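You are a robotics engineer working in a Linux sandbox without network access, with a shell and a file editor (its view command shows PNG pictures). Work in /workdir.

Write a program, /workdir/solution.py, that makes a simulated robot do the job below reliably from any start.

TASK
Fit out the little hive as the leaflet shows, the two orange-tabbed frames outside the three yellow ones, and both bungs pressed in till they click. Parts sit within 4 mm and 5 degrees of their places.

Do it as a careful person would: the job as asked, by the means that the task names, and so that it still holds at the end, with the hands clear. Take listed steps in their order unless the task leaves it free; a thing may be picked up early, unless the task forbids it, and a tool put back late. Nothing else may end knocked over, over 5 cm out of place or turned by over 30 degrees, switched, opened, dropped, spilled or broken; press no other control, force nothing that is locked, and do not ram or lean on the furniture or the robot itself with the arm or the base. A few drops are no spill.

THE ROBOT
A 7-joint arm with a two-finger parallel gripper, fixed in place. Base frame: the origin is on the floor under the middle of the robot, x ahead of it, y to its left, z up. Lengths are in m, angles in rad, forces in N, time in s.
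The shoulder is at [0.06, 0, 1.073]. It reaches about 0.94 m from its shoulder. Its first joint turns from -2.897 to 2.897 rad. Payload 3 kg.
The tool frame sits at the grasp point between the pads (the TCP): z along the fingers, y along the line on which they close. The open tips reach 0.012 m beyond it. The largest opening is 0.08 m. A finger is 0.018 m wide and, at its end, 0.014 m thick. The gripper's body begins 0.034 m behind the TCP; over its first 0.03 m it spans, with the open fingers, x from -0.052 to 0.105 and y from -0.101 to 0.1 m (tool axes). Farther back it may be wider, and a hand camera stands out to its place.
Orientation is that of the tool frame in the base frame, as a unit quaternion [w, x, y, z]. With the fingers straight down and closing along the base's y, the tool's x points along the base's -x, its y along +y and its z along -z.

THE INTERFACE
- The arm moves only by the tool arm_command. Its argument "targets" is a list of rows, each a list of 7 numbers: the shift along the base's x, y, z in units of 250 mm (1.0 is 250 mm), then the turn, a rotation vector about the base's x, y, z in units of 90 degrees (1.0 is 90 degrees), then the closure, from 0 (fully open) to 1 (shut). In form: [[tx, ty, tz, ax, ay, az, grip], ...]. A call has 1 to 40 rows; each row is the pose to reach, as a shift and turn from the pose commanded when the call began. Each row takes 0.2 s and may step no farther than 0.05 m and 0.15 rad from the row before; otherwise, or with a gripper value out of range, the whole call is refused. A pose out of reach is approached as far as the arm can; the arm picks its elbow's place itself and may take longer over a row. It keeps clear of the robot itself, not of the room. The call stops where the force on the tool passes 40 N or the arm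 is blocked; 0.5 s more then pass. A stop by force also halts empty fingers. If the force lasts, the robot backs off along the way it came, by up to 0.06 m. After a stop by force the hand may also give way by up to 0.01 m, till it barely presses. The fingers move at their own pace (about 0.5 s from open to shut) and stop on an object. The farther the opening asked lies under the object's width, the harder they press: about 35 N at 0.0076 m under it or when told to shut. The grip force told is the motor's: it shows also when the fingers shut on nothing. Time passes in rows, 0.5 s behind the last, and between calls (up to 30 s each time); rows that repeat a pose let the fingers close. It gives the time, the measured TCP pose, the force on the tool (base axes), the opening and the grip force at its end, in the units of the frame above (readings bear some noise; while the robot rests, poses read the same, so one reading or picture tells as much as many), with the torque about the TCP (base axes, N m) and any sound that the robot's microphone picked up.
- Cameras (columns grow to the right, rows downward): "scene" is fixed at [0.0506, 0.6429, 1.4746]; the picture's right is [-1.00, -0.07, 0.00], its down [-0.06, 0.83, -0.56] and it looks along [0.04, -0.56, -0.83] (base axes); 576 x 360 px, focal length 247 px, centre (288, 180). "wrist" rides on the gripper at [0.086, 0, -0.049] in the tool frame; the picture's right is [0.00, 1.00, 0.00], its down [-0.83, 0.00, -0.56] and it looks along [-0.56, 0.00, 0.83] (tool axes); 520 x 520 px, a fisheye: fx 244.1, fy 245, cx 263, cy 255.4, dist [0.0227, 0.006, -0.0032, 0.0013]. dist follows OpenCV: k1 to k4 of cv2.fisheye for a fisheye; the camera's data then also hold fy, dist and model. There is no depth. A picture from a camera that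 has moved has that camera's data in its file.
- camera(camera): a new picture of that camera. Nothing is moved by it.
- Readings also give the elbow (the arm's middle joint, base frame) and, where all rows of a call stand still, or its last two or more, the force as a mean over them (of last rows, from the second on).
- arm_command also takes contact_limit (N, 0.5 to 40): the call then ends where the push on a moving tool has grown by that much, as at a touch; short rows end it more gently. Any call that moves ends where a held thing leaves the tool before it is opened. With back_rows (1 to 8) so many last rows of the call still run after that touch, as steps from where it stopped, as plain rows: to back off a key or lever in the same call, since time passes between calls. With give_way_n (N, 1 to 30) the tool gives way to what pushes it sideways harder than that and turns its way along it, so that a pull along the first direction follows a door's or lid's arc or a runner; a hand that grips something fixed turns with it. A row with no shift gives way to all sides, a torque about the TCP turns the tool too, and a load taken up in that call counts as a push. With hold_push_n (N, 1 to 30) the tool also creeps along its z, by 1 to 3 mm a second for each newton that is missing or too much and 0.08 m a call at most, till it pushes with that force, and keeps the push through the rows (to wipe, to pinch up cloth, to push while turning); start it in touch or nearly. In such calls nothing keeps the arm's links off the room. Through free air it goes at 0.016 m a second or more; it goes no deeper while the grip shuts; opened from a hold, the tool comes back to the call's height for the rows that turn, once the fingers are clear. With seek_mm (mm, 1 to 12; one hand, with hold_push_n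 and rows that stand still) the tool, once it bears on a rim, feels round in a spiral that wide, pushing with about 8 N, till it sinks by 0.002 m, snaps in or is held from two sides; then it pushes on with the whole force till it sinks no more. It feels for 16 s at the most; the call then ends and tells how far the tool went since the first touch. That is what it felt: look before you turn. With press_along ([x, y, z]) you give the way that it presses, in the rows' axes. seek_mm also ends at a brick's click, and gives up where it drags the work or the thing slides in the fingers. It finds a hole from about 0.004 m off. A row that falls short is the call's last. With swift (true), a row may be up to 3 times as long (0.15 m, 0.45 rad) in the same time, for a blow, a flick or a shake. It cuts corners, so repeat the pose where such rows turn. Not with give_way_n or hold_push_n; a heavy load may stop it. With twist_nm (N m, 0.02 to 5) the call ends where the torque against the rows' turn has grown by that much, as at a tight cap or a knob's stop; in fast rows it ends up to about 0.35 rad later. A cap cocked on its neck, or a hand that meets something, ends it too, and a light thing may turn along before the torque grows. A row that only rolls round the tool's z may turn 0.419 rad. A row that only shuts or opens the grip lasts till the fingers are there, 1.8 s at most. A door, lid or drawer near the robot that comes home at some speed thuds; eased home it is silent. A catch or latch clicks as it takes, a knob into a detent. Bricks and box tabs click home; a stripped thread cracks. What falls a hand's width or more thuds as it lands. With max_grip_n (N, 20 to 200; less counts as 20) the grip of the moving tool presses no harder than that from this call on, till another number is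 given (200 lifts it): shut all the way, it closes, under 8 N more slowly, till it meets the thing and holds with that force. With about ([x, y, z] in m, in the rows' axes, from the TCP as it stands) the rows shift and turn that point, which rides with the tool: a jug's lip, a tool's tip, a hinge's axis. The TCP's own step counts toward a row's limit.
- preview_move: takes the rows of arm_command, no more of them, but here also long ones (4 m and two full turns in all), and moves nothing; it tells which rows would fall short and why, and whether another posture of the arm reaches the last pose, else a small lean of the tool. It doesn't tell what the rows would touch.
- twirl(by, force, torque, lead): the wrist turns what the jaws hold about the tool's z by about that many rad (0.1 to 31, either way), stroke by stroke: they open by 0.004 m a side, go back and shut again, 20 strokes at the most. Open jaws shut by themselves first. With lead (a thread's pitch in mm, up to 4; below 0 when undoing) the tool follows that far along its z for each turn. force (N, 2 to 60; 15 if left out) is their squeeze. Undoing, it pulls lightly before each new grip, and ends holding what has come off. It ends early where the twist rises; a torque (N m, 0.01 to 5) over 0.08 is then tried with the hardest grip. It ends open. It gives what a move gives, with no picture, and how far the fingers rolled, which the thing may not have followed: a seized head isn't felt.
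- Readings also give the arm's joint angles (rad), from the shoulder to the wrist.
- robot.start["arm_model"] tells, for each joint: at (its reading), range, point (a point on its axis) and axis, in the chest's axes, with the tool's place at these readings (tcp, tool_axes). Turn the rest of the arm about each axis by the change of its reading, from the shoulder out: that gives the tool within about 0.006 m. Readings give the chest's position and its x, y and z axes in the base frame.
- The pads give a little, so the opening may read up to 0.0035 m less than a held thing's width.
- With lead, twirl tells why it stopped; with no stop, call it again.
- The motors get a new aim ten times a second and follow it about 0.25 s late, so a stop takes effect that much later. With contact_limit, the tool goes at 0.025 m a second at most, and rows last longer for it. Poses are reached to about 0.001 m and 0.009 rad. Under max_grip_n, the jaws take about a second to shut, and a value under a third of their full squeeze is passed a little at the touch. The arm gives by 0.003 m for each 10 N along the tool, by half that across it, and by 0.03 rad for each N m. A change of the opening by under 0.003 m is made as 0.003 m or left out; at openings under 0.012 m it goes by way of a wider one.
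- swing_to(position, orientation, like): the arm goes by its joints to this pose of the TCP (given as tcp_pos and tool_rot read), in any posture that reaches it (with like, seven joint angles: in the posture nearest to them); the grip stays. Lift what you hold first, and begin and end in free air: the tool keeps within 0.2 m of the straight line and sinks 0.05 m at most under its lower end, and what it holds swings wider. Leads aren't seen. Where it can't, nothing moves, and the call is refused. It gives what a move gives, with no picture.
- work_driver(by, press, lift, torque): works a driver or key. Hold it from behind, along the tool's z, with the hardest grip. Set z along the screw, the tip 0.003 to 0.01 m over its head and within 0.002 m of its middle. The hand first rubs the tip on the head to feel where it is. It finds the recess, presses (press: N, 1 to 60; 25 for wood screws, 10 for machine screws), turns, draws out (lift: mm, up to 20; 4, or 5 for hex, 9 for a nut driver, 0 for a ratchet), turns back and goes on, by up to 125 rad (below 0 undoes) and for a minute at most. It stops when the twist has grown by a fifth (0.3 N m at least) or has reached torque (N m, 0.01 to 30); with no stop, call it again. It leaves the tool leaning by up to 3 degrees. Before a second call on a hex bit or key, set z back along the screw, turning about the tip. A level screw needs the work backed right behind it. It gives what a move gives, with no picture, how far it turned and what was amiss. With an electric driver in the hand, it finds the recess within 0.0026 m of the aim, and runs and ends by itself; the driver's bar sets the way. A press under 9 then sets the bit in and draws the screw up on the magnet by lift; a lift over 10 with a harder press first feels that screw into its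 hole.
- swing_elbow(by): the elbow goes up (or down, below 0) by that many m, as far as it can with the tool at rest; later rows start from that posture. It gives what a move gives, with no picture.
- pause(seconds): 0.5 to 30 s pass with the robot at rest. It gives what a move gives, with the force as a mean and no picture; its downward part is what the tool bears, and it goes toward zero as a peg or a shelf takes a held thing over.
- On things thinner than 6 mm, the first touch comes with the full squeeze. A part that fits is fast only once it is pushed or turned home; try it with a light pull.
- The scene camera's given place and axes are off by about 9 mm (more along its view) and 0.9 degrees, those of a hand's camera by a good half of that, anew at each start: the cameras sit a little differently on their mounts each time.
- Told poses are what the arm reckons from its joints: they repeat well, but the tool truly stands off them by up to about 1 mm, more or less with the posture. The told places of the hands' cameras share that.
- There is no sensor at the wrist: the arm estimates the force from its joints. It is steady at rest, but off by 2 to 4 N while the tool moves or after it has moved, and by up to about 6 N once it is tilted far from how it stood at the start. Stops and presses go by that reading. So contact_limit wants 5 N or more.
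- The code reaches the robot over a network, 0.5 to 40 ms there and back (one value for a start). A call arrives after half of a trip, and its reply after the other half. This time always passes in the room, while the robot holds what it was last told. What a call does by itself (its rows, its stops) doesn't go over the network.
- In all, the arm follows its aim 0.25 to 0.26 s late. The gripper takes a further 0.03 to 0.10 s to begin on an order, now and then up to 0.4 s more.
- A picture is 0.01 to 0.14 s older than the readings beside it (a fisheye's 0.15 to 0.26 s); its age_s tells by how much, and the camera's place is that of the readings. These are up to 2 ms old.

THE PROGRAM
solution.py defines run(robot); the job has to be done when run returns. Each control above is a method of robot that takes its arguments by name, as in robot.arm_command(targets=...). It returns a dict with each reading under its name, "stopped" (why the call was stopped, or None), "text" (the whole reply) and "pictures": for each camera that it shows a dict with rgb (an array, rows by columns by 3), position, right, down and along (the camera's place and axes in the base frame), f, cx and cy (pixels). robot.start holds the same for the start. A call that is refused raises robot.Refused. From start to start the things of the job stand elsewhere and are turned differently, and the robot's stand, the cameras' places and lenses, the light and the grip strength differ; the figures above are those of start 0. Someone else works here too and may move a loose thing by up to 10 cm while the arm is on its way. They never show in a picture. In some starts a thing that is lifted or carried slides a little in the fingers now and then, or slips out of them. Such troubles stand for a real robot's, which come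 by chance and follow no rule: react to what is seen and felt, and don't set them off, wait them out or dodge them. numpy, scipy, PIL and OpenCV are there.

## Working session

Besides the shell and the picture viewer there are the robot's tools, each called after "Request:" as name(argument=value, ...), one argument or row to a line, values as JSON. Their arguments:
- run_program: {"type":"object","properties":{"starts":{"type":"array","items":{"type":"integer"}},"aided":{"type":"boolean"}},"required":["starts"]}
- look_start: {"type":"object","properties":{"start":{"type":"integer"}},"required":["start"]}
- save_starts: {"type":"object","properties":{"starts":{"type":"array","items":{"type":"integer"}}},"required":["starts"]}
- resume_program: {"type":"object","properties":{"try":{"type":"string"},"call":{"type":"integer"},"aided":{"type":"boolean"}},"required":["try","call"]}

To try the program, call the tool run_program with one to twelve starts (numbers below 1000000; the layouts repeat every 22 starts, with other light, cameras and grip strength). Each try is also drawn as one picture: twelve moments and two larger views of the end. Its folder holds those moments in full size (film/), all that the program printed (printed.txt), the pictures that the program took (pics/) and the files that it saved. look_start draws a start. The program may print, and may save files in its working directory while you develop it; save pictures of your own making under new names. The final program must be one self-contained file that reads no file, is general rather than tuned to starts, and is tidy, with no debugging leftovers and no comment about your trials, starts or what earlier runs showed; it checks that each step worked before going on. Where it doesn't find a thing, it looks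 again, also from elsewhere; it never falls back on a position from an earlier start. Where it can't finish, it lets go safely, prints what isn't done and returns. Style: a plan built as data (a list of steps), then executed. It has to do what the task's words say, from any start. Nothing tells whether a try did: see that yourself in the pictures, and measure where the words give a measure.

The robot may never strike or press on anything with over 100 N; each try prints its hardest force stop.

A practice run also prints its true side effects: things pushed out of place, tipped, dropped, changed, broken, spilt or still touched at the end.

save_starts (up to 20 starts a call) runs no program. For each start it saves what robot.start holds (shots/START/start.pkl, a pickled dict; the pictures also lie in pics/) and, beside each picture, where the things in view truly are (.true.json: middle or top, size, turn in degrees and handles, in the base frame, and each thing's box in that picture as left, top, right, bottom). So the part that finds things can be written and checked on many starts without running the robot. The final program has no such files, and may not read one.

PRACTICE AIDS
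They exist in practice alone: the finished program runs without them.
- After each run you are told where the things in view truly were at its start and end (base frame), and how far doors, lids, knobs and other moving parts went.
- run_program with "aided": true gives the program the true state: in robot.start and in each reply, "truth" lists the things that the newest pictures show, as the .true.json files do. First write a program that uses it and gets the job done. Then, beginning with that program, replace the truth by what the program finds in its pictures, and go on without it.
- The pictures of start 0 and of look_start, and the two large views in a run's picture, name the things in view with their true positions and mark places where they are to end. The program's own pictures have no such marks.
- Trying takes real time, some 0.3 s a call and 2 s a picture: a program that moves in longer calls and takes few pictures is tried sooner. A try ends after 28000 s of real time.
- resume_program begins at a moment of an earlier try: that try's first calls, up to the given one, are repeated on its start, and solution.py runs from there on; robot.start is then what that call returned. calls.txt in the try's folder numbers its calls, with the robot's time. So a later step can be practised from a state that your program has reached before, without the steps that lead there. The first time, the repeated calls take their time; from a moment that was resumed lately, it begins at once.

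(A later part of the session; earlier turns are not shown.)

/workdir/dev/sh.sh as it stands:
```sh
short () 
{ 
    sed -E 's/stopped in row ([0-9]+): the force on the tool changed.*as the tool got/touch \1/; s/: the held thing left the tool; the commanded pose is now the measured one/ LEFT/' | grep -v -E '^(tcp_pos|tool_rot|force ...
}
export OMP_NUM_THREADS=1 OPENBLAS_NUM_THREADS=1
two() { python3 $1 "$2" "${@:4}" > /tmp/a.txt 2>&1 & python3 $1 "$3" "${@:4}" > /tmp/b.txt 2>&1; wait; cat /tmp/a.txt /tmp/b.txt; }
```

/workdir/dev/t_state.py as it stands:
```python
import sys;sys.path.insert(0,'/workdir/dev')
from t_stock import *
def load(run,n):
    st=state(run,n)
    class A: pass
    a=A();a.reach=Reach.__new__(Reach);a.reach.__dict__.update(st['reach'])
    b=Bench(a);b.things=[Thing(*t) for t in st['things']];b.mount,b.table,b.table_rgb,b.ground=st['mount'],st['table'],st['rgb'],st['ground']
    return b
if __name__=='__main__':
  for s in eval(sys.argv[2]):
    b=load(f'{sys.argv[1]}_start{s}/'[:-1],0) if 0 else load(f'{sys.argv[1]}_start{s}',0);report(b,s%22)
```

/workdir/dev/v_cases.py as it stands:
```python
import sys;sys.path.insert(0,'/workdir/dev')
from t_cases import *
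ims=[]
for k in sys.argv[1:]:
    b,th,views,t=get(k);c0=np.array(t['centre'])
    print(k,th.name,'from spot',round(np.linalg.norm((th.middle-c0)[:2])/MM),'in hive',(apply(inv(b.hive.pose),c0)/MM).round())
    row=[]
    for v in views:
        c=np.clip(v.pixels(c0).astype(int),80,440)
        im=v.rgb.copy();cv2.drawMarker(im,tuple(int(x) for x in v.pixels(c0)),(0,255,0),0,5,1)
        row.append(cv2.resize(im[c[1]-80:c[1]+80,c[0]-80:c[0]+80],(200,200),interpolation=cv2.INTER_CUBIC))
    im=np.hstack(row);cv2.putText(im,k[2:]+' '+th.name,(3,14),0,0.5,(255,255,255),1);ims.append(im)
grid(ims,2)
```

```bash
cd /workdir; source dev/sh.sh; export R=0.15; X='log=lambda *a: print(*[np.round(x,2) if isinstance(x,(float,np.ndarray)) else x for x in a])' python3 dev/t_cases.py all 022_start10_101 019_start17_2 019_start2_4 022_start7_45 019_start3_2; sed -n '/== roof/,$p' runs/022_start10/log.txt | short 150 | head -50; python3 dev/v_cases.py 022_start10_101 022_start7_45 019_start3_2 022_start10_93
```

```text
   search feeder [267.62 267.4  267.35 267.17 263.31 262.76 262.09  79.22] [[724.0, 78.0, 897.0]]
   seen feeder 0.51 0.8883535 [724.31  78.   896.55] 0.25
019_start17_2      feeder        z0.897 t0    d7    a0    seen 1 WRONG 9s
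   search grid [103.88 103.83 103.68 100.73  90.24  86.73  81.22  77.68] [[837.0, 185.0, 838.0]]
   seen grid 0.45 0.07812882 [837.42 185.14 837.7 ] 131.96
019_start2_4       grid          z0.84 t133  d8    a1    seen 0 MISS 8s
   search grid [353.34 352.51 338.49 338.06 337.3  262.48 233.52 167.19] [[607.0, -48.0, 758.0]]
   seen grid 0.66 0.065154 [607.46 -47.95 758.95] 101.95
019_start3_2       grid          z0.745 t87   d391  a15   seen 0 MISS 8s
   search hive [] []
022_start10_101    hive          z0.805 t0    d1    a0    seen 0 UNSEEN 5s
   search yellow frame [105.63 104.54 104.14 102.82  97.13  93.8   85.54  82.62] [[872.0, 378.0, 793.0]]
   seen yellow frame 0.42 0.08650542 [872.52 378.11 792.62] 158.06
022_start7_45      yellow frame  z0.811 t88   d202  a70   seen 0 MISS 9s
== roof on top 963.1
  way roof False True 12.78 12.78 17.81 33.81 [660.0, 520.0, 740.04] 0.0 True
   confirm roof 0.82 0.79 [-0.1, 0.0, 0.0, 0.0, 0.0, -0.0]
   grip 16.9 18.9 [-0.3, 0.3, -0.5, -0.1, -0.1, 0.4]
   dragged [0.1, -0.3, -0.2, -0.1, 0.1, 0.1] [1.8, -2.1, 1.8] 16.9
   confirm roof 0.76 0.78 [0.1, 0.2, -0.0, 0.0, -0.0, -0.0]
  state 120
  way roof True False 9.93 10.0 16.0 32.0 [699.94, 220.38, 858.04] 0.0 True
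   confirm hive 0.73 0.91 [0.1, 0.2, 0.0, 0.0, 0.0, -0.0]
   confirm roof 0.79 0.63 [-0.3, -0.1, -0.0, 0.0, -0.0, -0.1]
   confirm roof 0.75 0.74 [0.3, 0.4, -0.0, 0.0, -0.0, -0.0]
   grip 15.8 38.8 [-0.5, -0.6, -0.4, -0.2, -0.0, -0.1]
  FORCED DROP 20 24 0.0
  TROUBLE forced drop
   search roof [700.71, 700.38, 700.36, 618.36, 90.98, 7.77, -4.53, -4.68] [[697.0, 232.0, 907.0]]
   seen roof 0.73 0.85 [697.61, 231.73, 906.77] 6.07
   TRUTH look 93 [([0.697, 0.233, 0.907], 6)] hive frame [-7.68, -8.93, 166.73]
  state 121
  way roof True False 6.07 0.0 16.0 32.0 [700.04, 220.2, 858.04] 0.0 True
   confirm hive 0.0 0.0 [0.0, -0.0, 0.0, 0.0, 0.0, 0.0]
   search hive [] []
   search hive [] []
   search hive [] []
   search hive [] []
   TRUTH look 101 [([0.687, 0.231, 0.805], 0)] hive frame [0.0, -16.0, 65.5]
  TROUBLE the hive is not to be seen
   search roof [441.77, 441.37, 441.06, 441.05, 440.4, 432.54, 263.27, 234.29] [[697.0, 232.0, 907.0]]
   seen roof 0.66 0.9 [697.33, 231.75, 906.84] 6.05
   TRUTH look 120 [([0.697, 0.233, 0.907], 6)] hive frame [-7.53, -9.17, 166.8]
  state 122
  way roof True False 6.05 0.0 16.0 32.0 [700.04, 220.2, 858.04] 0.0 True
   confirm hive 0.0 0.0 [0.0, -0.0, 0.0, 0.0, 0.0, 0.0]
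   search hive [] []
   search hive [] []
   search hive [] []
   search hive [] []
   TRUTH look 128 [([0.687, 0.231, 0.805], 0)] hive frame [0.0, -16.0, 65.5]
  TROUBLE the hive is not to be seen
   search roof [466.55, 465.92, 465.64, 465.04, 187.93, 176.17, 162.54, 160.69] [[697.0, 232.0, 907.0]]
   seen roof 0.66 0.88 [697.37, 231.7, 906.88] 6.1
   TRUTH look 147 [([0.697, 0.233, 0.907], 6)] hive frame [-7.51, -9.1, 166.84]
  state 123
  way roof True False 6.1 0.0 16.0 32.0 [700.04, 220.2, 858.04] 0.0 True
   confirm hive 0.0 0.0 [0.0, 0.0, 0.0, 0.0, 0.0, 0.0]
   search hive [] []
   search hive [] []
   search hive [] []
   search hive [] []
   TRUTH look 155 [([0.687, 0.231, 0.805], 0)] hive frame [0.0, -16.0, 65.5]
  TROUBLE the hive is not to be seen
022_start10_101 hive from spot 1 in hive [ -0. -15.  65.]
022_start7_45 yellow frame from spot 13 in hive [-17.  -2.  72.]
019_start3_2 grid from spot 214 in hive [194.  -3.   5.]
022_start10_93 roof from spot 13 in hive [ -8. -10. 167.]
```

View /workdir/dev/m.png

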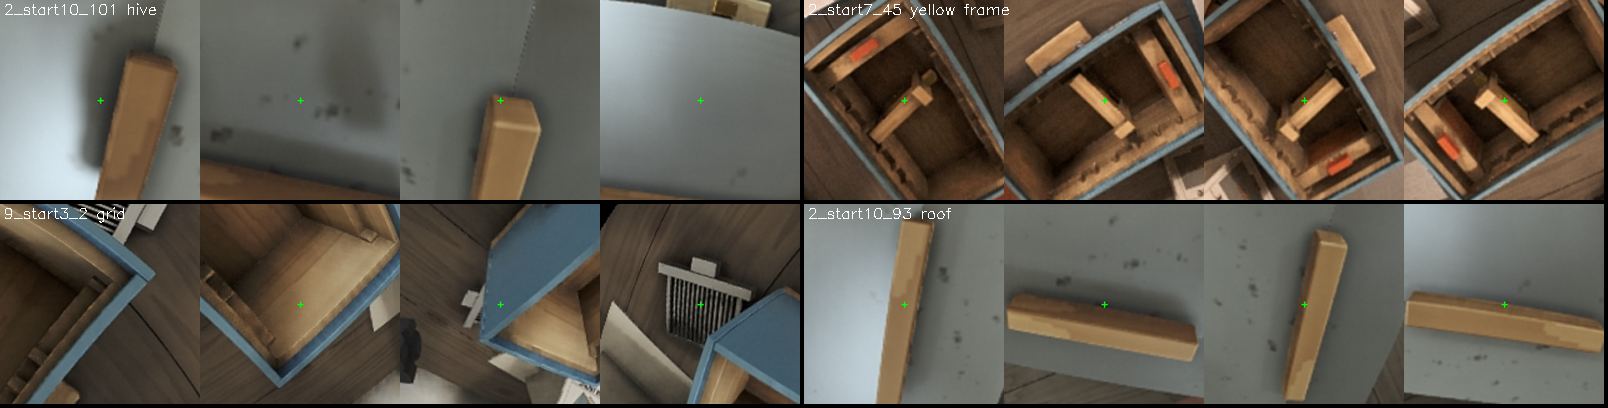

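```bash
cd /workdir; ls; ls dev; wc -l src/*.py; cat src/d_search.py
```

```text
dev
log.txt
pics
runs
shots
solution.py
src
start0
ba.py
base.py
build.py
cal006.npy
ed.py
geo.py
kin.py
lay.py
lib.py
looks.py
m.png
m2.png
meas.py
mk_cases.py
mont.py
mount14.pkl
mounts.pkl
mounts12.pkl
plan_lay.py
resume.py
sh.sh
survey_old.py
t_again.py
t_cal.py
t_cases.py
t_col.py
t_find.py
t_hand.py
t_held.py
t_hunt.py
t_hunt2.py
t_mod.py
t_next.py
t_plan.py
t_route.py
t_state.py
t_stock.py
t_tint.py
tints.pkl
tries.py
v_cases.py
verify.py
x_data.py
x_drop.py
x_log.py
x_slip.py
   216 src/a_geometry.py
   223 src/b_models.py
   255 src/c_vision.py
   292 src/d_search.py
   179 src/e_arm.py
   350 src/f_bench.py
   256 src/g_planner.py
   311 src/h_job.py
    62 src/i_plan.py
  2144 total
# ---------------------------------------------------------------- finding things

# log(red/green), log(blue/green) and log(green), each against the table's; then how much they vary.
TINTS = {
    "table": (0.01, 0.0, -0.05, 0.038, 0.038, 0.4),
    "blue": (-0.35, 0.28, 0.3, 0.09, 0.08, 0.45),
    "green": (-0.4, -0.2, -0.6, 0.14, 0.14, 0.7),
    "red": (0.76, 0.06, -0.4, 0.17, 0.08, 0.45),
    "orange": (0.53, -0.29, -0.15, 0.12, 0.1, 0.45),
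    "comb": (0.45, -0.47, -0.4, 0.11, 0.11, 0.65),
    "yellow": (0.01, -0.54, 0.55, 0.06, 0.13, 0.38),
    "sheet": (0.04, -0.43, 0.3, 0.065, 0.1, 0.7),
    "gold": (0.19, -0.46, 0.15, 0.1, 0.13, 0.5),
    "cork": (0.14, -0.22, 0.3, 0.065, 0.06, 0.45),
    "pine": (0.03, -0.125, 0.72, 0.06, 0.06, 0.22),
    "wood": (0.09, -0.16, 0.15, 0.07, 0.07, 0.6),
    "slate": (-0.085, 0.1, 0.43, 0.04, 0.05, 0.25),
    "grey": (-0.07, 0.07, 0.3, 0.055, 0.07, 0.5),
    "white": (-0.11, 0.12, 0.9, 0.05, 0.07, 0.25),
    "dark": (-0.16, 0.055, -0.6, 0.06, 0.06, 0.5),
    "stripes": (0.0, 0.0, 0.0, 0.03, 0.03, 0.3),
}


def strangeness(view, colour, table_rgb):
    """For each pixel, how far its tint is from that material's: the square of the distance, in spreads."""
    if colour == "stripes":
        light = np.log(view.image.mean(2) + 8)
        ripple = np.clip(400 * np.abs(light - cv2.GaussianBlur(light, (0, 0), 2)), 0, 100)
        return np.float32((100 - cv2.medianBlur(np.uint8(ripple), 11)) / 15) ** 2
    logs = np.log((view.image / table_rgb + 0.05) / 1.05)
    tint = np.dstack([logs[..., 0] - logs[..., 1], logs[..., 2] - logs[..., 1], logs[..., 1]])
    return (((tint - TINTS[colour][:3]) / TINTS[colour][3:]) ** 2).sum(2).astype(np.float32)


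def likeness(view, colour, table_rgb):
    """For each pixel, how much it looks like that material: 0 to 1."""
    if colour not in view.likeness:
        own, table = (strangeness(view, c, table_rgb) for c in (colour, "table"))
        view.likeness[colour] = np.clip(0.5 + (table - own) / 4, 0, 1) / (1 + (own / 7) ** 3)
    return view.likeness[colour]


def colour_share(shape, pose, views, table_rgb, others=(), only=None):
    """How much of the thing's visible surface has the colour that it should have."""
    values = []
    for view in views:
        eye = apply(inv(pose), view.eye)
        sight = unit(eye - shape.face)
        index = np.flatnonzero(((sight * shape.normal).sum(1) > 0.3) & np.isin(shape.face_colour, only or list(TINTS)))
        index = index[::1 + len(index) // 400]
        index = index[view.shows(apply(pose, shape.face[index]), others)]
        index = index[~shape.hides(eye, shape.face[index] + 0.5 * MM * sight[index])]
        for colour in set(shape.face_colour[index]):
            pixels = view.pixels(apply(pose, shape.face[index[shape.face_colour[index] == colour]]))
            values += list(view.sample(pixels[None], likeness(view, colour, table_rgb))[0])
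    return np.sum(values) / (len(values) + 3)


def stencil(shape, rest, colours):
    """Points of the resting thing that show from above, and points beside it: (place, colour, weight)."""
    random = np.random.default_rng(2)
    above = apply(inv(rest), np.array([0, 0, 50.0]))
    top = np.flatnonzero((shape.normal @ rest[2, :3] > 0.6) & np.isin(shape.face_colour, colours))
    top = top[~shape.hides(above, shape.face[top] + 0.5 * MM * rest[2, :3])]
    marks = []
    for colour in set(shape.face_colour[top]):
        points = apply(rest, shape.face[top[shape.face_colour[top] == colour]])
        inside = points[random.permutation(len(points))[:60]]
        angles = random.uniform(0, 2 * np.pi, 1500)
        beside = points[random.integers(len(points), size=1500)] + 12 * MM * np.c_[np.cos(angles), np.sin(angles), 0 * angles]
        beside = beside[cKDTree(points[:, :2]).query(beside[:, :2])[0] > 7 * MM][:60]
        marks += [(p, colour, 1 / len(inside)) for p in inside] + [(p, colour, -0.7 / len(beside)) for p in beside]
    count = len(set(shape.face_colour[top]))
    return [(p, colour, weight / count) for p, colour, weight in marks]


def likely_poses(kind, rests, views, table, table_rgb, area, others, count):
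    """The resting poses within the area (low and high corner) that the colours speak for most."""
    cell, layer = 4 * MM, 7 * MM
    rim = int(kind.shape.radius / cell) + 6
    xs, ys = (np.arange(low - rim * cell, high + rim * cell, cell) for low, high in zip(*area))
    floor = np.stack(np.meshgrid(xs, ys, [0.0], indexing="ij"), -1).reshape(-1, 3)
    maps = {}

    def votes(colour, level):
        if (colour, level) not in maps:
            points = floor + (0, 0, table + level * layer)
            total, weight = np.zeros(len(points)), np.full(len(points), 0.3)
            for view in views:
                near = np.minimum((0.35 / np.linalg.norm(points - view.eye, axis=1)) ** 2, 2) * view.shows(points, others)
                pixels = view.pixels(points).reshape(len(xs), len(ys), 2)
                total += near * view.sample(pixels, likeness(view, colour, table_rgb)).ravel()
                weight += near
            maps[colour, level] = (total / weight).reshape(len(xs), len(ys)).astype(np.float32)
        return maps[colour, level]

    peaks = []
    for rest in rests:
        marks = stencil(kind.shape, rest, kind.colours)
        round_ = kind.round and abs(rest[2, 2]) > 0.99
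        for yaw in [0.0] if round_ else np.arange(0, 2 * np.pi, min(12 * DEG, 7 * MM / kind.shape.radius)):
            score = np.zeros((len(xs) - 2 * rim, len(ys) - 2 * rim), np.float32)
            places = apply(turn(z=yaw), np.array([mark[0] for mark in marks]))
            for (x, y, z), (_, colour, weight) in zip(places, marks):
                i, j = rim + round(x / cell), rim + round(y / cell)
                score += np.float32(weight) * votes(colour, round(z / layer))[i:i + len(score), j:j + score.shape[1]]
            best = (score >= cv2.dilate(score, np.ones((7, 7)))) & (score > 0.12)
            peaks += [(score[i, j], shift(xs[i + rim], ys[j + rim], table) @ turn(z=yaw) @ rest)
                      for i, j in np.argwhere(best)]
    poses = []
    for _, pose in sorted(peaks, key=lambda peak: -peak[0])[:400]:
        if len(poses) < count and not any(kind.same(pose, other, 15 * MM, 20 * DEG) for other in poses):
            poses.append(pose)
    return poses


class Clues:
    """The colours and edges in a view that the known things don't account for."""
    BLURS = (5.0, 3.0, 1.5)

    def __init__(self, view, colours, known, table, table_rgb):
        self.view = view
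        size = view.rgb.shape[1::-1]
        rays = view.rays(np.dstack(np.meshgrid(*[np.arange(0.5, n, 2) for n in size])))
        ends = (view.eye + rays * np.minimum((view.eye[2] - table) / np.maximum(-rays[..., 2:], 1e-3), 1)).reshape(-1, 3)
        expected = np.full(len(ends), "table", object)
        for shape, pose in known:
            share, piece = shape.first_hit(apply(inv(pose), view.eye), apply(inv(pose), ends))
            ends = view.eye + share[:, None] * (ends - view.eye)
            expected[share < 1] = shape.colours[piece[share < 1]]

        def picture(values):
            return cv2.resize(np.float32(values).reshape(rays.shape[:2]), size, interpolation=cv2.INTER_NEAREST)

        def density(colour):
            return (1 + strangeness(view, colour, table_rgb) / 8) ** -5.5 / np.prod(TINTS[colour][3:]) / 1000

        self.depth = picture(np.linalg.norm(ends - view.eye, axis=1) * view.shows(ends))
        usual = 0.004 + np.max([density(colour) * cv2.dilate(picture(expected == colour), np.ones((3, 3)))
                                for colour in set(expected) & set(TINTS)], 0)
        own = np.array([0.005 + density(colour) for colour in colours], np.float32)
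        self.evidence = (own - usual) / (own + usual)
        self.grain = self._grain(known)

    def _grain(self, known):
        """The edges as complex numbers, whose angle is twice the edge's: one picture for each blur."""
        image = self.view.image
        slope = cv2.Sobel(image, -1, 0, 1, scale=0.25) - 1j * cv2.Sobel(image, -1, 1, 0, scale=0.25)
        grain = (slope ** 2).sum(2) / ((np.abs(slope) ** 2).sum(2) + (7 + 0.09 * image.mean(2)) ** 2)
        explained = np.zeros(grain.shape, np.uint8)
        for shape, pose in known:
            index = visible_edges(shape, pose, self.view)
            for along in (-MM, 0, MM):
                row, column, shown = self.spots(apply(pose, shape.edge[index] + along * shape.tangent[index]))
                explained[row[shown], column[shown]] = 1
        grain[(cv2.dilate(explained, np.ones((3, 3))) > 0) | (self.depth == 0)] = 0
        blurred = [blur * gaussian_filter(grain, blur) for blur in self.BLURS]
        return [field / np.maximum(np.abs(field), 1) for field in blurred]

    def spots(self, points):
        """The row and column of each point, and whether it shows at all."""
        column, row = np.moveaxis(np.clip(self.view.pixels(points) + 0.5, 0, len(self.depth) - 1).astype(int), -1, 0)
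        return row, column, np.linalg.norm(points - self.view.eye, axis=-1) < self.depth[row, column] + 4 * MM

    def colour(self, points, colours):
        """For points with these colours (by number): the evidence from -1 to 1, and whether they show at all."""
        row, column, shown = self.spots(points)
        return self.evidence[colours, row, column] * shown, shown

    def edge(self, points, ahead, sharpness):
        """For edge points, each with a point a little ahead on its edge: the evidence from -1 to 1."""
        row, column, shown = self.spots(points)
        along = (self.view.pixels(ahead) - self.view.pixels(points)) @ (1, 1j) + 1e-9
        return (self.grain[sharpness][row, column] * along.conj() / along).real * shown


WC, WE, WA = 2.0, 3.0, 10.0


class Hunt:
    """The search for a thing that may lie in any way, within a box (low and high corner)."""
    CELL = 4 * MM

    def __init__(self, kind, views, known, table, table_rgb, bounds):
        self.kind, self.shape, self.bounds = kind, kind.shape, bounds
        self.random = np.random.default_rng(3)
        self.colours = sorted(set(self.shape.face_colour) & set(TINTS))
        self.clues = [Clues(view, self.colours, known, table, table_rgb) for view in views]
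        self.ways = unit(self.random.normal(size=(250, 3)))
        self.exposed = np.array([np.maximum(self.shape.normal @ way, 0)
                                 * ~self.shape.hides(self.shape.middle + 0.3 * way, self.shape.face + 0.5 * MM * way)
                                 for way in self.ways])
        self.outlined = np.array([self.shape.shows_edges(self.shape.middle + 0.3 * way) for way in self.ways])
        axes = [np.arange(low, high, self.CELL, np.float32) for low, high in bounds.T]
        self.cells = np.stack(np.meshgrid(*axes, indexing="ij", copy=False), -1)
        self.solid = self.cells[..., 2] < table - 2 * MM
        for shape, pose in known:
            corners = apply(pose, shape.corners)
            i, j, k = (slice(*np.searchsorted(axis, (span.min(), span.max()))) for axis, span in zip(axes, corners.T))
            for cells, solid in zip(self.cells[i, j, k], self.solid[i, j, k]):
                solid |= shape.distance(apply(inv(pose), cells)) < -1.5 * MM
        self.air = distance_transform_cdt(~self.solid) * np.float16(self.CELL)

    def marks(self, count):
        """Some of the thing's face points, a fair number of each colour, with colours and weights; and some edge points."""
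        faces = [np.flatnonzero(self.shape.face_colour == colour) for colour in self.colours]
        shares = np.sqrt([len(face) for face in faces])
        picked = [self.random.permutation(face)[:int(count * share / shares.sum()) + 1] for face, share in zip(faces, shares)]
        sizes = [len(some) for some in picked]
        return (np.concatenate(picked), np.repeat(range(len(faces)), sizes), np.repeat(shares / shares.sum() / sizes, sizes),
                self.random.permutation(len(self.shape.edge))[:count])

    def score(self, poses, marks, sharpness=2):
        """How much the clues speak for each pose, less what of the thing would be inside others or in the air."""
        index, colours, weights, rim = marks
        points, edge = apply_each(poses, self.shape.face[index]), apply_each(poses, self.shape.edge[rim])
        ahead = apply_each(poses, self.shape.edge[rim] + MM * self.shape.tangent[rim])
        total = 0
        for clues in self.clues:
            eye = np.einsum("nij,ni->nj", poses[:, :3, :3], clues.view.eye - poses[:, :3, 3]) - self.shape.middle
            way = (eye @ self.ways.T).argmax(1)
            total += WC * (self.exposed[:, index][way] * clues.colour(points, colours)[0]) @ weights
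            total += WE * (self.outlined[:, rim][way] * clues.edge(edge, ahead, sharpness)).mean(1)
        inside = self.solid[self.cell(points)] @ weights
        afloat = self.air[self.cell(edge)].min(1)
        return total / len(self.clues) - 1.5 * inside - WA * np.maximum(afloat - 10 * MM, 0)

    def cell(self, points):
        cells = np.clip((points - self.bounds[0]) / self.CELL + 0.5, 0, np.array(self.solid.shape) - 1)
        return tuple(np.moveaxis(cells.astype(int), -1, 0))

    def agreement(self, spots):
        """For each colour and spot, how much the views agree that the colour is there."""
        seen = [clues.colour(spots, np.arange(len(self.colours))[:, None]) for clues in self.clues]
        return sum(evidence for evidence, _ in seen) / (0.7 + sum(shown for _, shown in seen))

    def guesses(self, count):
        """Poses that put some point of the thing where its colour shows in all views."""
        spots = self.cells[::2, ::2][~self.solid[::2, ::2]]
        merit = np.hstack([self.agreement(some) for some in np.array_split(spots, 12)]).clip(0) ** 6 + 1e-12
        poses = np.tile(np.eye(4), (count, 1, 1))
        poses[:, :3, :3] = Rotation.random(count, random_state=self.random).as_matrix()
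        index, colours, *_ = self.marks(300)
        anchors = self.random.integers(len(index), size=count)
        for colour, row in enumerate(merit):
            some = colours[anchors] == colour
            poses[some, :3, 3] = (self.random.choice(spots, some.sum(), p=row / row.sum())
                                  - np.einsum("nij,nj->ni", poses[some, :3, :3], self.shape.face[index[anchors[some]]]))
        return poses

    def varied(self, poses, count, size):
        """For each pose: itself, some that are turned over, and others at random around it."""
        steps = np.tile(np.eye(4), (len(poses), count, 1, 1))
        scale = size * self.random.uniform(0.2, 1, (len(poses), count, 1))
        turns = self.random.normal(0, 20 * DEG, (len(poses), count, 3)) * scale
        turns[:, 1:4] = np.eye(3) * self.random.choice([np.pi, np.pi / 2, -np.pi / 2], (len(poses), 3, 1))
        steps[..., :3, :3] = Rotation.from_rotvec(turns.reshape(-1, 3)).as_matrix().reshape(-1, count, 3, 3)
        steps[..., :3, 3] = (self.random.normal(0, 0.2 * self.shape.radius, turns.shape) * scale
                             + self.shape.middle - steps[..., :3, :3] @ self.shape.middle)
        steps[:, 0] = np.eye(4)
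        return poses[:, None] @ steps

    def best(self, count):
        """The likeliest poses, unlike each other."""
        poses = self.guesses(12000)
        marks = self.marks(50)
        scores = np.concatenate([self.score(some, marks, 0) for some in np.split(poses, 4)])
        for keep, size, marks, sharpness in ((240, 1, 70, 0), (120, 0.7, 90, 0), (60, 0.4, 130, 1), (30, 0.25, 200, 1),
                                             (count, 0.12, 300, 2)):
            poses, marks = self.unlike(poses[np.argsort(-scores)], keep), self.marks(marks)
            for _ in range(3):
                tries = self.varied(poses, 14 + 480 // keep, size)
                table = self.score(tries.reshape(-1, 4, 4), marks, sharpness).reshape(len(poses), -1)
                poses, scores = tries[np.arange(len(poses)), table.argmax(1)], table.max(1)
        return list(poses)

    def unlike(self, poses, count):
        """The first so many poses, leaving out those that are much like an earlier one."""
        poses = poses[:4 * count]
        middles = poses[:, :3, :3] @ self.shape.middle + poses[:, :3, 3]
        alike = np.linalg.norm(middles[:, None] - middles, axis=2) < 0.2 * self.shape.radius
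        for axis in [2] if self.kind.round else [2, 0]:
            cosines = poses[:, :3, axis] @ poses[:, :3, axis].T
            alike &= (cosines if axis == 2 or len(self.kind.twins) == 1 else np.abs(cosines)) > np.cos(14 * DEG)
        kept = []
        for k in range(len(poses)):
            if len(kept) < count and not alike[k, kept].any():
                kept.append(k)
        return poses[kept]
```

```bash
cd /workdir; cat src/f_bench.py
```

```text
# ---------------------------------------------------------------- what is on the bench

KIT = {"hive": 1, "crown board": 1, "roof": 1, "orange frame": 2, "yellow frame": 3, "grid": 1,
       "feeder": 1, "float": 1, "bung": 2, "holder": 1, "gate": 1}
HANGING = ("orange frame", "yellow frame", "grid")
RACK_PITCH = 38
WORK_AREA = np.array([(0.3, -0.42), (0.98, 0.8)])
BENCH_HEIGHT = 0.74
SWING_SAG = 40 * MM
# Where the tool goes to overlook the bench: x, y, height over the bench, yaw and lean away from the camera.
OUTLOOKS = [(0.58, -0.2, 0.3, -20, 20), (0.62, 0.0, 0.3, 0, 15), (0.74, -0.08, 0.3, 150, 10),
            (0.7, 0.26, 0.32, 175, 10), (0.56, 0.42, 0.28, 100, 15), (0.55, 0.5, 0.28, 35, 10),
            (0.56, 0.28, 0.25, 10, -15), (0.6, 0.24, 0.28, -70, 35), (0.52, 0.12, 0.24, -70, 10)]
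MORE_OUTLOOKS = [(0.5, -0.3, 0.22, -90, 20), (0.76, -0.24, 0.25, 90, 15), (0.76, 0.1, 0.27, 170, 20),
                 (0.64, 0.42, 0.28, 150, 10), (0.48, 0.6, 0.24, 60, 20), (0.45, 0.3, 0.22, 30, 25)]


@dataclass(eq=False)
class Thing:
    name: str
    pose: np.ndarray
    fitted: bool = False

    @property
    def kind(self):
        return KINDS[self.name]

    @property
    def shape(self):
        return self.kind.shape

    @property
    def big(self):
        return self.shape.radius > 0.12

    @property
    def middle(self):
        return apply(self.pose, self.shape.middle)


class Bench:
    """The things on the bench, and the looking that keeps their poses true."""

    def __init__(self, arm):
        self.arm = arm
        self.things = []
        self.mount = np.zeros(6)
        self.table, self.table_rgb = BENCH_HEIGHT, None
        self.ground, self.view = None, None
        self.held, self.in_hand = None, None

    def named(self, name):
        return [thing for thing in self.things if thing.name == name]

    @property
    def hive(self):
        return self.named("hive")[0]

    def others(self, *leave_out):
        return [(thing.shape, thing.pose) for thing in self.things if thing not in leave_out]

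    def level(self, *leave_out):
        """The height above which there is free air."""
        return max([apply(pose, shape.corners)[:, 2].max() for shape, pose in self.others(*leave_out)]
                   + [self.table + HIVE.high[2]]) + 20 * MM

    def room(self, parts, *leave_out):
        """The clearance of placed shapes to the things."""
        return clearance(parts, self.others(*leave_out))

    def over_table(self, parts):
        return min(apply(pose, shape.corners)[:, 2].min() for shape, pose in parts) - self.table

    def on_ground(self, shape, pose, overhang=0.0):
        """Whether the shape stands within the part of the bench that was seen to bear things."""
        return (apply(pose, shape.corners)[:, :2] @ self.ground[:, :2].T + self.ground[:, 2]).max() < overhang

    def whole(self, thing):
        """The thing and all that goes along with it."""
        return [thing] + [part for part in self.things if part.fitted and thing is self.hive]

    def moved(self, thing, pose):
        change = pose @ inv(thing.pose)
        for part in self.whole(thing):
            part.pose = change @ part.pose

    def outline(self):
        """The corners of the hand and of what it holds, in the tool's frame."""
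        parts = hand_parts(np.eye(4), 0.08) + ([(self.held.shape, self.in_hand)] if self.held else [])
        return np.vstack([apply(pose, shape.corners) for shape, pose in parts])

    def above(self, tool, spare=0.0):
        """The pose straight above this one from which the hand and its load can travel."""
        return raised(tool, max(0, self.level() + spare - apply(tool, self.outline())[:, 2].min()))

    def go_to(self, tool, exactly=True):
        """Travel above all things.  The empty hand swings, which keeps the arm's posture tidy."""
        arm = self.arm
        far = apart(arm.tool, tool)[0] > 0.12 or abs(arm.spin_to(tool)) > 1 or abs(arm.joints[2]) > 0.6
        for swing in (far and not self.held, True):
            if swing:
                if self.above(arm.tool, SWING_SAG)[2, 3] > arm.tool[2, 3] + 5 * MM:
                    arm.move(self.above(arm.tool, SWING_SAG), 0.045)
                arm.swing(self.above(tool, SWING_SAG))
            if not arm.travel(tool, self.level(), self.outline(), 0.03 if self.held else 0.045):
                raise Trouble(arm.reply["stopped"])
            distance, angle = apart(arm.tool, tool)
            if not exactly or distance < 8 * MM and angle < 4 * DEG:
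                return
            log("   SHORT", distance / MM, angle / DEG, arm.joints) #DEV
        raise Trouble("the arm does not get there")

    def look(self):
        picture = self.arm.robot.camera(camera="wrist")["pictures"]["wrist"]
        self.view = View(picture, self.arm.tool, self.arm.opening, self.mount)
        if self.held:
            self.view.load = [(self.held.shape, self.find_in_hand(self.view))]
        return self.view

    def find_in_hand(self, view):
        """The pose of the held thing, which may have slid or swung in the fingers."""
        guess = view.tool @ self.in_hand
        usual = np.array([1.5 * DEG, 4 * DEG, 2 * DEG, 2.5 * MM, 0.8 * MM, 2.5 * MM])
        fits = [fit(self.held.shape, guess, [view], view.tool, usual * wider) for wider in (1, (1, 4, 3, 3, 1, 3))]
        pose, share = fits[int(fits[1][1] > fits[0][1] + 0.05)]
        log("   in hand", [round(float(q), 2) for _, q in fits], off(view.tool, pose @ inv(self.in_hand))) #DEV
        if share > 0.3:
            change = inv(view.tool) @ pose @ inv(self.in_hand)
            if abs(change[0, 3]) < self.held.kind.vague:
                change[0, 3] = 0
            self.in_hand = change @ self.in_hand
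        return view.tool @ self.in_hand

    def screens(self, thing):
        """The things that may hide this one."""
        return self.others(thing, self.held)

    def look_at(self, thing, upright=False, unlike=()):
        """Go to where the camera tells the thing's pose best, and look.

        upright: its height is wanted too.  unlike: views from whose places to keep away.
        """
        places = [self.above(shift(*thing.middle) @ turn(z=yaw) @ shift(x=back) @ DOWN)
                  for yaw in np.arange(12) * np.pi / 6 for back in (0.03, -0.04, -0.1)]

        def doubt(tool):
            seen = Edges(thing.shape, thing.pose, self.view.imagined(tool), self.screens(thing), 1)
            slopes = seen.jacobian(shift(*thing.middle))[:, 2:5 + upright] / (thing.shape.radius, 1, 1, 1)[:3 + upright]
            way = np.linalg.norm(tool[:3, 3] - self.arm.tool[:3, 3]) + 0.1 * abs(self.arm.spin_to(tool))
            return np.sqrt(np.trace(inv(slopes.T @ slopes + np.eye(3 + upright)))) * (1 + way)

        places = [place for place, reached in zip(places, self.arm.reach.solve(places)[1]) if reached
                  and all(np.linalg.norm(view.imagined(place).eye - view.eye) > 60 * MM for view in unlike)]
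        if places:
            self.go_to(min(places, key=doubt))
        return self.look()

    def look_around(self, thing):
        """Views of the thing from two opposite sides, so that the camera's errors cancel."""
        pairs = [[self.above(shift(*thing.middle) @ turn(z=heading(thing.pose) + yaw + side) @ shift(x=back) @ DOWN, 20 * MM)
                  for side in (0, np.pi)] for yaw in np.array([0, 20, -20, 45, -45, 90]) * DEG for back in (0, 0.04)]
        pair = next((pair for pair in pairs if self.arm.reach.solve(pair)[1].all()), None)
        if pair is None:
            first = self.look_at(thing)
            return [first, self.look_at(thing, unlike=[first])]
        return [self.look_from(tool) for tool in sorted(pair, key=lambda tool: abs(self.arm.spin_to(tool)))]

    def look_over(self, spot):
        """Views of the surroundings of a spot from four sides."""
        reach = self.arm.reach
        spot = reach.shoulder + (spot - reach.shoulder) * np.clip(reach.radius(spot), 0.45, 0.72) / reach.radius(spot)
        places = [self.above(shift(*spot[:2], self.table + 0.22) @ turn(z=reach.azimuth(spot) + yaw) @ DOWN)
                  for yaw in np.array([-135, -45, 45, 135]) * DEG]
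        places.sort(key=self.arm.spin_to, reverse=bool(self.arm.joints[6] < 0))
        return [self.look_from(tool) for tool in places]

    def look_from(self, tool):
        self.go_to(tool, exactly=False)
        return self.look()

    def confirm(self, thing, views, astray=4 * MM, slack=0.0):
        """Whether the thing is seen close to where it is thought to be.  Its pose is corrected if off by over the slack."""
        others = self.screens(thing)
        askew = 0 if thing.kind.round and abs(thing.pose[2, 2]) > 0.99 else min(6 * DEG, astray / thing.shape.radius)
        pose, edges = fit_standing(thing.shape, thing.pose, views, others, astray, askew)
        colour = self.colour(thing.kind, pose, views, others)
        log("   confirm", thing.name, edges, colour, off(thing.pose, pose)) #DEV
        seen = edges > 0.35 and edges * colour > 0.15 or thing.big and edges > 0.6
        if seen and not thing.kind.same(pose, thing.pose, slack, slack / thing.shape.radius):
            self.moved(thing, pose)
        return seen

    def overlook(self, outlooks):
        return [self.look_from(self.above(shift(x, y, self.table + height) @ turn(z=yaw * DEG) @ turn(y=lean * DEG) @ DOWN))
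                for x, y, height, yaw, lean in outlooks]

    def survey(self):
        """Calibrate the camera and find everything."""
        views = self.overlook(OUTLOOKS)
        self.take_stock(views)
        if self.missing():
            views += self.overlook(MORE_OUTLOOKS)
            self.find_standing(views)
        if not self.named("hive"):
            raise Trouble("the hive is not to be seen")
        self.place_rack()
        feet = np.vstack([apply(pose, shape.corners)[:, :2] for shape, pose in self.others()])
        self.ground = ConvexHull(feet).equations

    def place_rack(self):
        """The rack is told by what hangs in it."""
        hanging = np.array([thing.pose for thing in self.things if thing.name in HANGING])
        if len(hanging):
            yaw = np.angle(np.exp(2j * np.arctan2(hanging[:, 1, 1], hanging[:, 0, 1])).sum()) / 2
            places = apply(turn(z=-yaw), hanging[:, :3, 3])
            middle = np.median(places[:, 0]), (places[:, 1].min() + places[:, 1].max()) / 2, self.table
            self.things.append(Thing("rack", turn(z=yaw) @ shift(*middle)))

    def take_stock(self, views):
        self.mount = mount_from_features(views)
        for view in views:
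            view.set_mount(self.mount)
        spots = np.array([(x, y, self.table) for x in np.arange(0.5, 0.85, 0.01) for y in np.arange(-0.15, 0.45, 0.01)])
        self.table_rgb = np.median(np.vstack([v.sample(v.pixels(spots[v.shows(spots)])[None])[0] for v in views]), 0)
        self.find_standing(views, ["hive"])
        if self.things:
            hive = self.hive
            hive.pose = fit(HIVE, hive.pose, views, hive.pose, (0, 0, DEG, 2 * MM, 2 * MM, 6 * MM))[0]
            self.table = hive.pose[2, 3]
            self.find_standing(views, ["crown board", "roof"])
            self.mount, poses = mount_from_edges(views, self.mount, self.others())
            for thing, pose in zip(self.things, poses):
                thing.pose = pose
            self.table = hive.pose[2, 3]
        self.find_standing(views, [name for name in self.missing() if name != "gate"])
        gate = Thing("gate", np.eye(4))
        if self.search(gate, views, WORK_AREA) and self.is_seen(gate, views):
            self.things.append(gate)
        self.find_standing(views)

    def missing(self):
        return [name for name, count in KIT.items() if len(self.named(name)) < count]

    def find_standing(self, views, names=None):
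        """Find the missing things that stand or hang as usual."""
        for name in names or self.missing():
            kind, wanted = KINDS[name], KIT[name] - len(self.named(name))
            screens = [(HIVE_BLOCK, hive.pose) for hive in self.named("hive")]
            beside = [frame.pose @ at(side * RACK_PITCH, 0, -6) for frame in self.things for side in (-1, 1)
                      if frame.name in HANGING and name == "grid"]
            guesses = beside or likely_poses(kind, kind.stowed or kind.rests[:1], views, self.table, self.table_rgb,
                                             WORK_AREA, screens, 3 + 2 * wanted)
            found = sorted((self.judge(kind, pose, views) for pose in guesses), key=lambda pair: -pair[0])
            log(name, np.array([q for q, _ in found])) #DEV
            for quality, pose in found:
                if quality > 0.2 and len(self.named(name)) < KIT[name] and self.room([(kind.shape, pose)]) > -3 * MM \
                        and not any(kind.same(pose, twin.pose, 15 * MM, np.pi) for twin in self.named(name)):
                    self.things.append(Thing(name, self.facing(pose, views) if name == "hive" else pose))

    def judge(self, kind, pose, views):
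        """Fit a standing thing of that kind near the pose.  Returns how well it is seen there, and the pose."""
        others = [other for other in self.others() if gap(other, (kind.shape, pose)) > -6 * MM]
        views = best_views(kind.shape, pose, views, others)
        pose, edges = fit_standing(kind.shape, pose, views, others, 6 * MM, 0 if kind.round else 6 * DEG)
        return edges * self.colour(kind, pose, views, others), pose

    def colour(self, kind, pose, views, others):
        """How well the kind's colours show.  Of a tilted thing, one of them may be hidden."""
        shares = [colour_share(kind.shape, pose, views, self.table_rgb, others, [c]) for c in kind.colours]
        return min(shares) if pose[2, 2] > 0.99 else colour_share(kind.shape, pose, views, self.table_rgb, others)

    def facing(self, pose, views):
        """Of the hive's two ways round, the one whose landing board and label are there."""
        def evidence(way):
            front = colour_share(HIVE_FRONT, way, views, self.table_rgb, [(HIVE_BLOCK, way)])
            way, edges = fit_standing(HIVE, way, views, (), 2 * MM, DEG)
            return edges + 0.3 * front, way
        return max(map(evidence, (pose, pose @ turn(z=np.pi))), key=lambda pair: pair[0])[1]

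    def slots(self, thing):
        """The poses in which the thing may hang in the hive or in the rack."""
        if thing.name not in HANGING:
            return []
        hung = shift(z=-thing.shape.high[2])
        return ([hive.pose @ at(x, 0, 120) @ hung for hive in self.named("hive") for x in SLOTS]
                + [rack.pose @ at(0, RACK_PITCH * k, 104) @ turn(z=np.pi / 2) @ hung
                   for rack in self.named("rack") for k in np.arange(-2.5, 3)])

    def search(self, thing, views, area, hints=()):
        """Give the thing the pose that the views speak for most, however it lies.  False if there is none."""
        kind, others = thing.kind, self.others(*self.whole(thing), self.held)
        bounds = np.c_[area, (self.table - 8 * MM, self.table + 0.22)]
        hunt = Hunt(kind, views, others, self.table, self.table_rgb, bounds)
        screens = [(HIVE_BLOCK, hive.pose) for hive in self.named("hive") if hive is not thing]
        guesses = likely_poses(kind, kind.stowed + kind.rests, views, self.table, self.table_rgb, area, screens, 6)
        if thing.name == "hive":
            guesses = [self.facing(fit_standing(HIVE, pose, views, others)[0], views) for pose in guesses[:3]]
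        else:
            guesses += [*hints, *self.slots(thing), *hunt.best(14)]
        marks, found = hunt.marks(600), []
        for size, count in ((1, len(guesses)), (1.6, 3), (0.6, 2)):
            for pose in guesses[:count]:
                self.moved(thing, pose)
                others = self.screens(thing)
                near = best_views(kind.shape, pose, views, others)
                pose, edges = fit_freely(kind, pose, near, others, size)
                shown = sum(len(visible_edges(kind.shape, pose, view, others)) for view in near)
                found.append(((edges - 0.3) * shown * np.sqrt(max(hunt.score(pose[None], marks)[0], 0.001)), pose))
            found.sort(key=lambda pair: -pair[0])
            guesses = [pose for _, pose in found]
        log("   search", thing.name, np.array([q for q, _ in found[:8]]), [np.round(apply(p, kind.shape.middle) / MM).tolist() for _, p in found[:1]]) #DEV
        if found and found[0][0] > 0:
            self.moved(thing, guesses[0])
            return True
        return False

    def is_seen(self, thing, views):
        """Whether the views show the thing where a search has put it.  If it rests as usual, it is set level."""
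        kind, others = thing.kind, self.screens(thing)
        views = best_views(kind.shape, thing.pose, views, others, 5)
        pose, edges = fit_freely(kind, thing.pose, views, others, 0.6)
        for rest in [raised(rest, self.table) for rest, _, _ in kind.landings] + self.slots(thing):
            level, lowest = (apply(one, kind.shape.corners)[:, 2].min() for one in (rest, pose))
            if abs(level - lowest) < 5 * MM and rest[2, :3] @ pose[2, :3] > np.cos(12 * DEG if kind.round else 7 * DEG):
                flush = grounded(kind.shape, turned_up(pose, rest[2, :3], kind.shape.middle), level)
                flush, share = fit_standing(kind.shape, flush, views, others, 2 * MM, 2 * DEG * (not kind.round))
                if share > edges - 0.04:
                    pose, edges = flush, share
                break
        colour = colour_share(kind.shape, pose, views, self.table_rgb, others)
        log("   seen", thing.name, edges, colour, apply(pose, kind.shape.middle) / MM, np.arccos(pose[2, 2].clip(-1, 1)) / DEG) #DEV
        self.moved(thing, pose)
        fits_in = self.room([(kind.shape, pose)], *self.whole(thing), self.held) > -6 * MM
        return fits_in and (edges > 0.45 and colour > 0.3 or edges > 0.62 and colour > 0.1)

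    def find_again(self, thing, hints=()):
        """Look for a thing that is not where it was: close by first, then all over the bench."""
        lost, nearby = thing.pose, thing.middle[:2] + np.array([[-0.22], [0.22]])
        views = self.look_over(thing.middle)
        for outlooks, area in (((), nearby), ((), nearby), (OUTLOOKS, WORK_AREA), (MORE_OUTLOOKS, WORK_AREA)):
            views += self.overlook(outlooks)
            if self.search(thing, views, area, hints):
                first = self.look_at(thing, upright=True)
                views += [first, self.look_at(thing, upright=True, unlike=[first])]
                if self.is_seen(thing, views):
                    return
            self.moved(thing, lost)
        raise Trouble(f"the {thing.name} is not to be seen")
```

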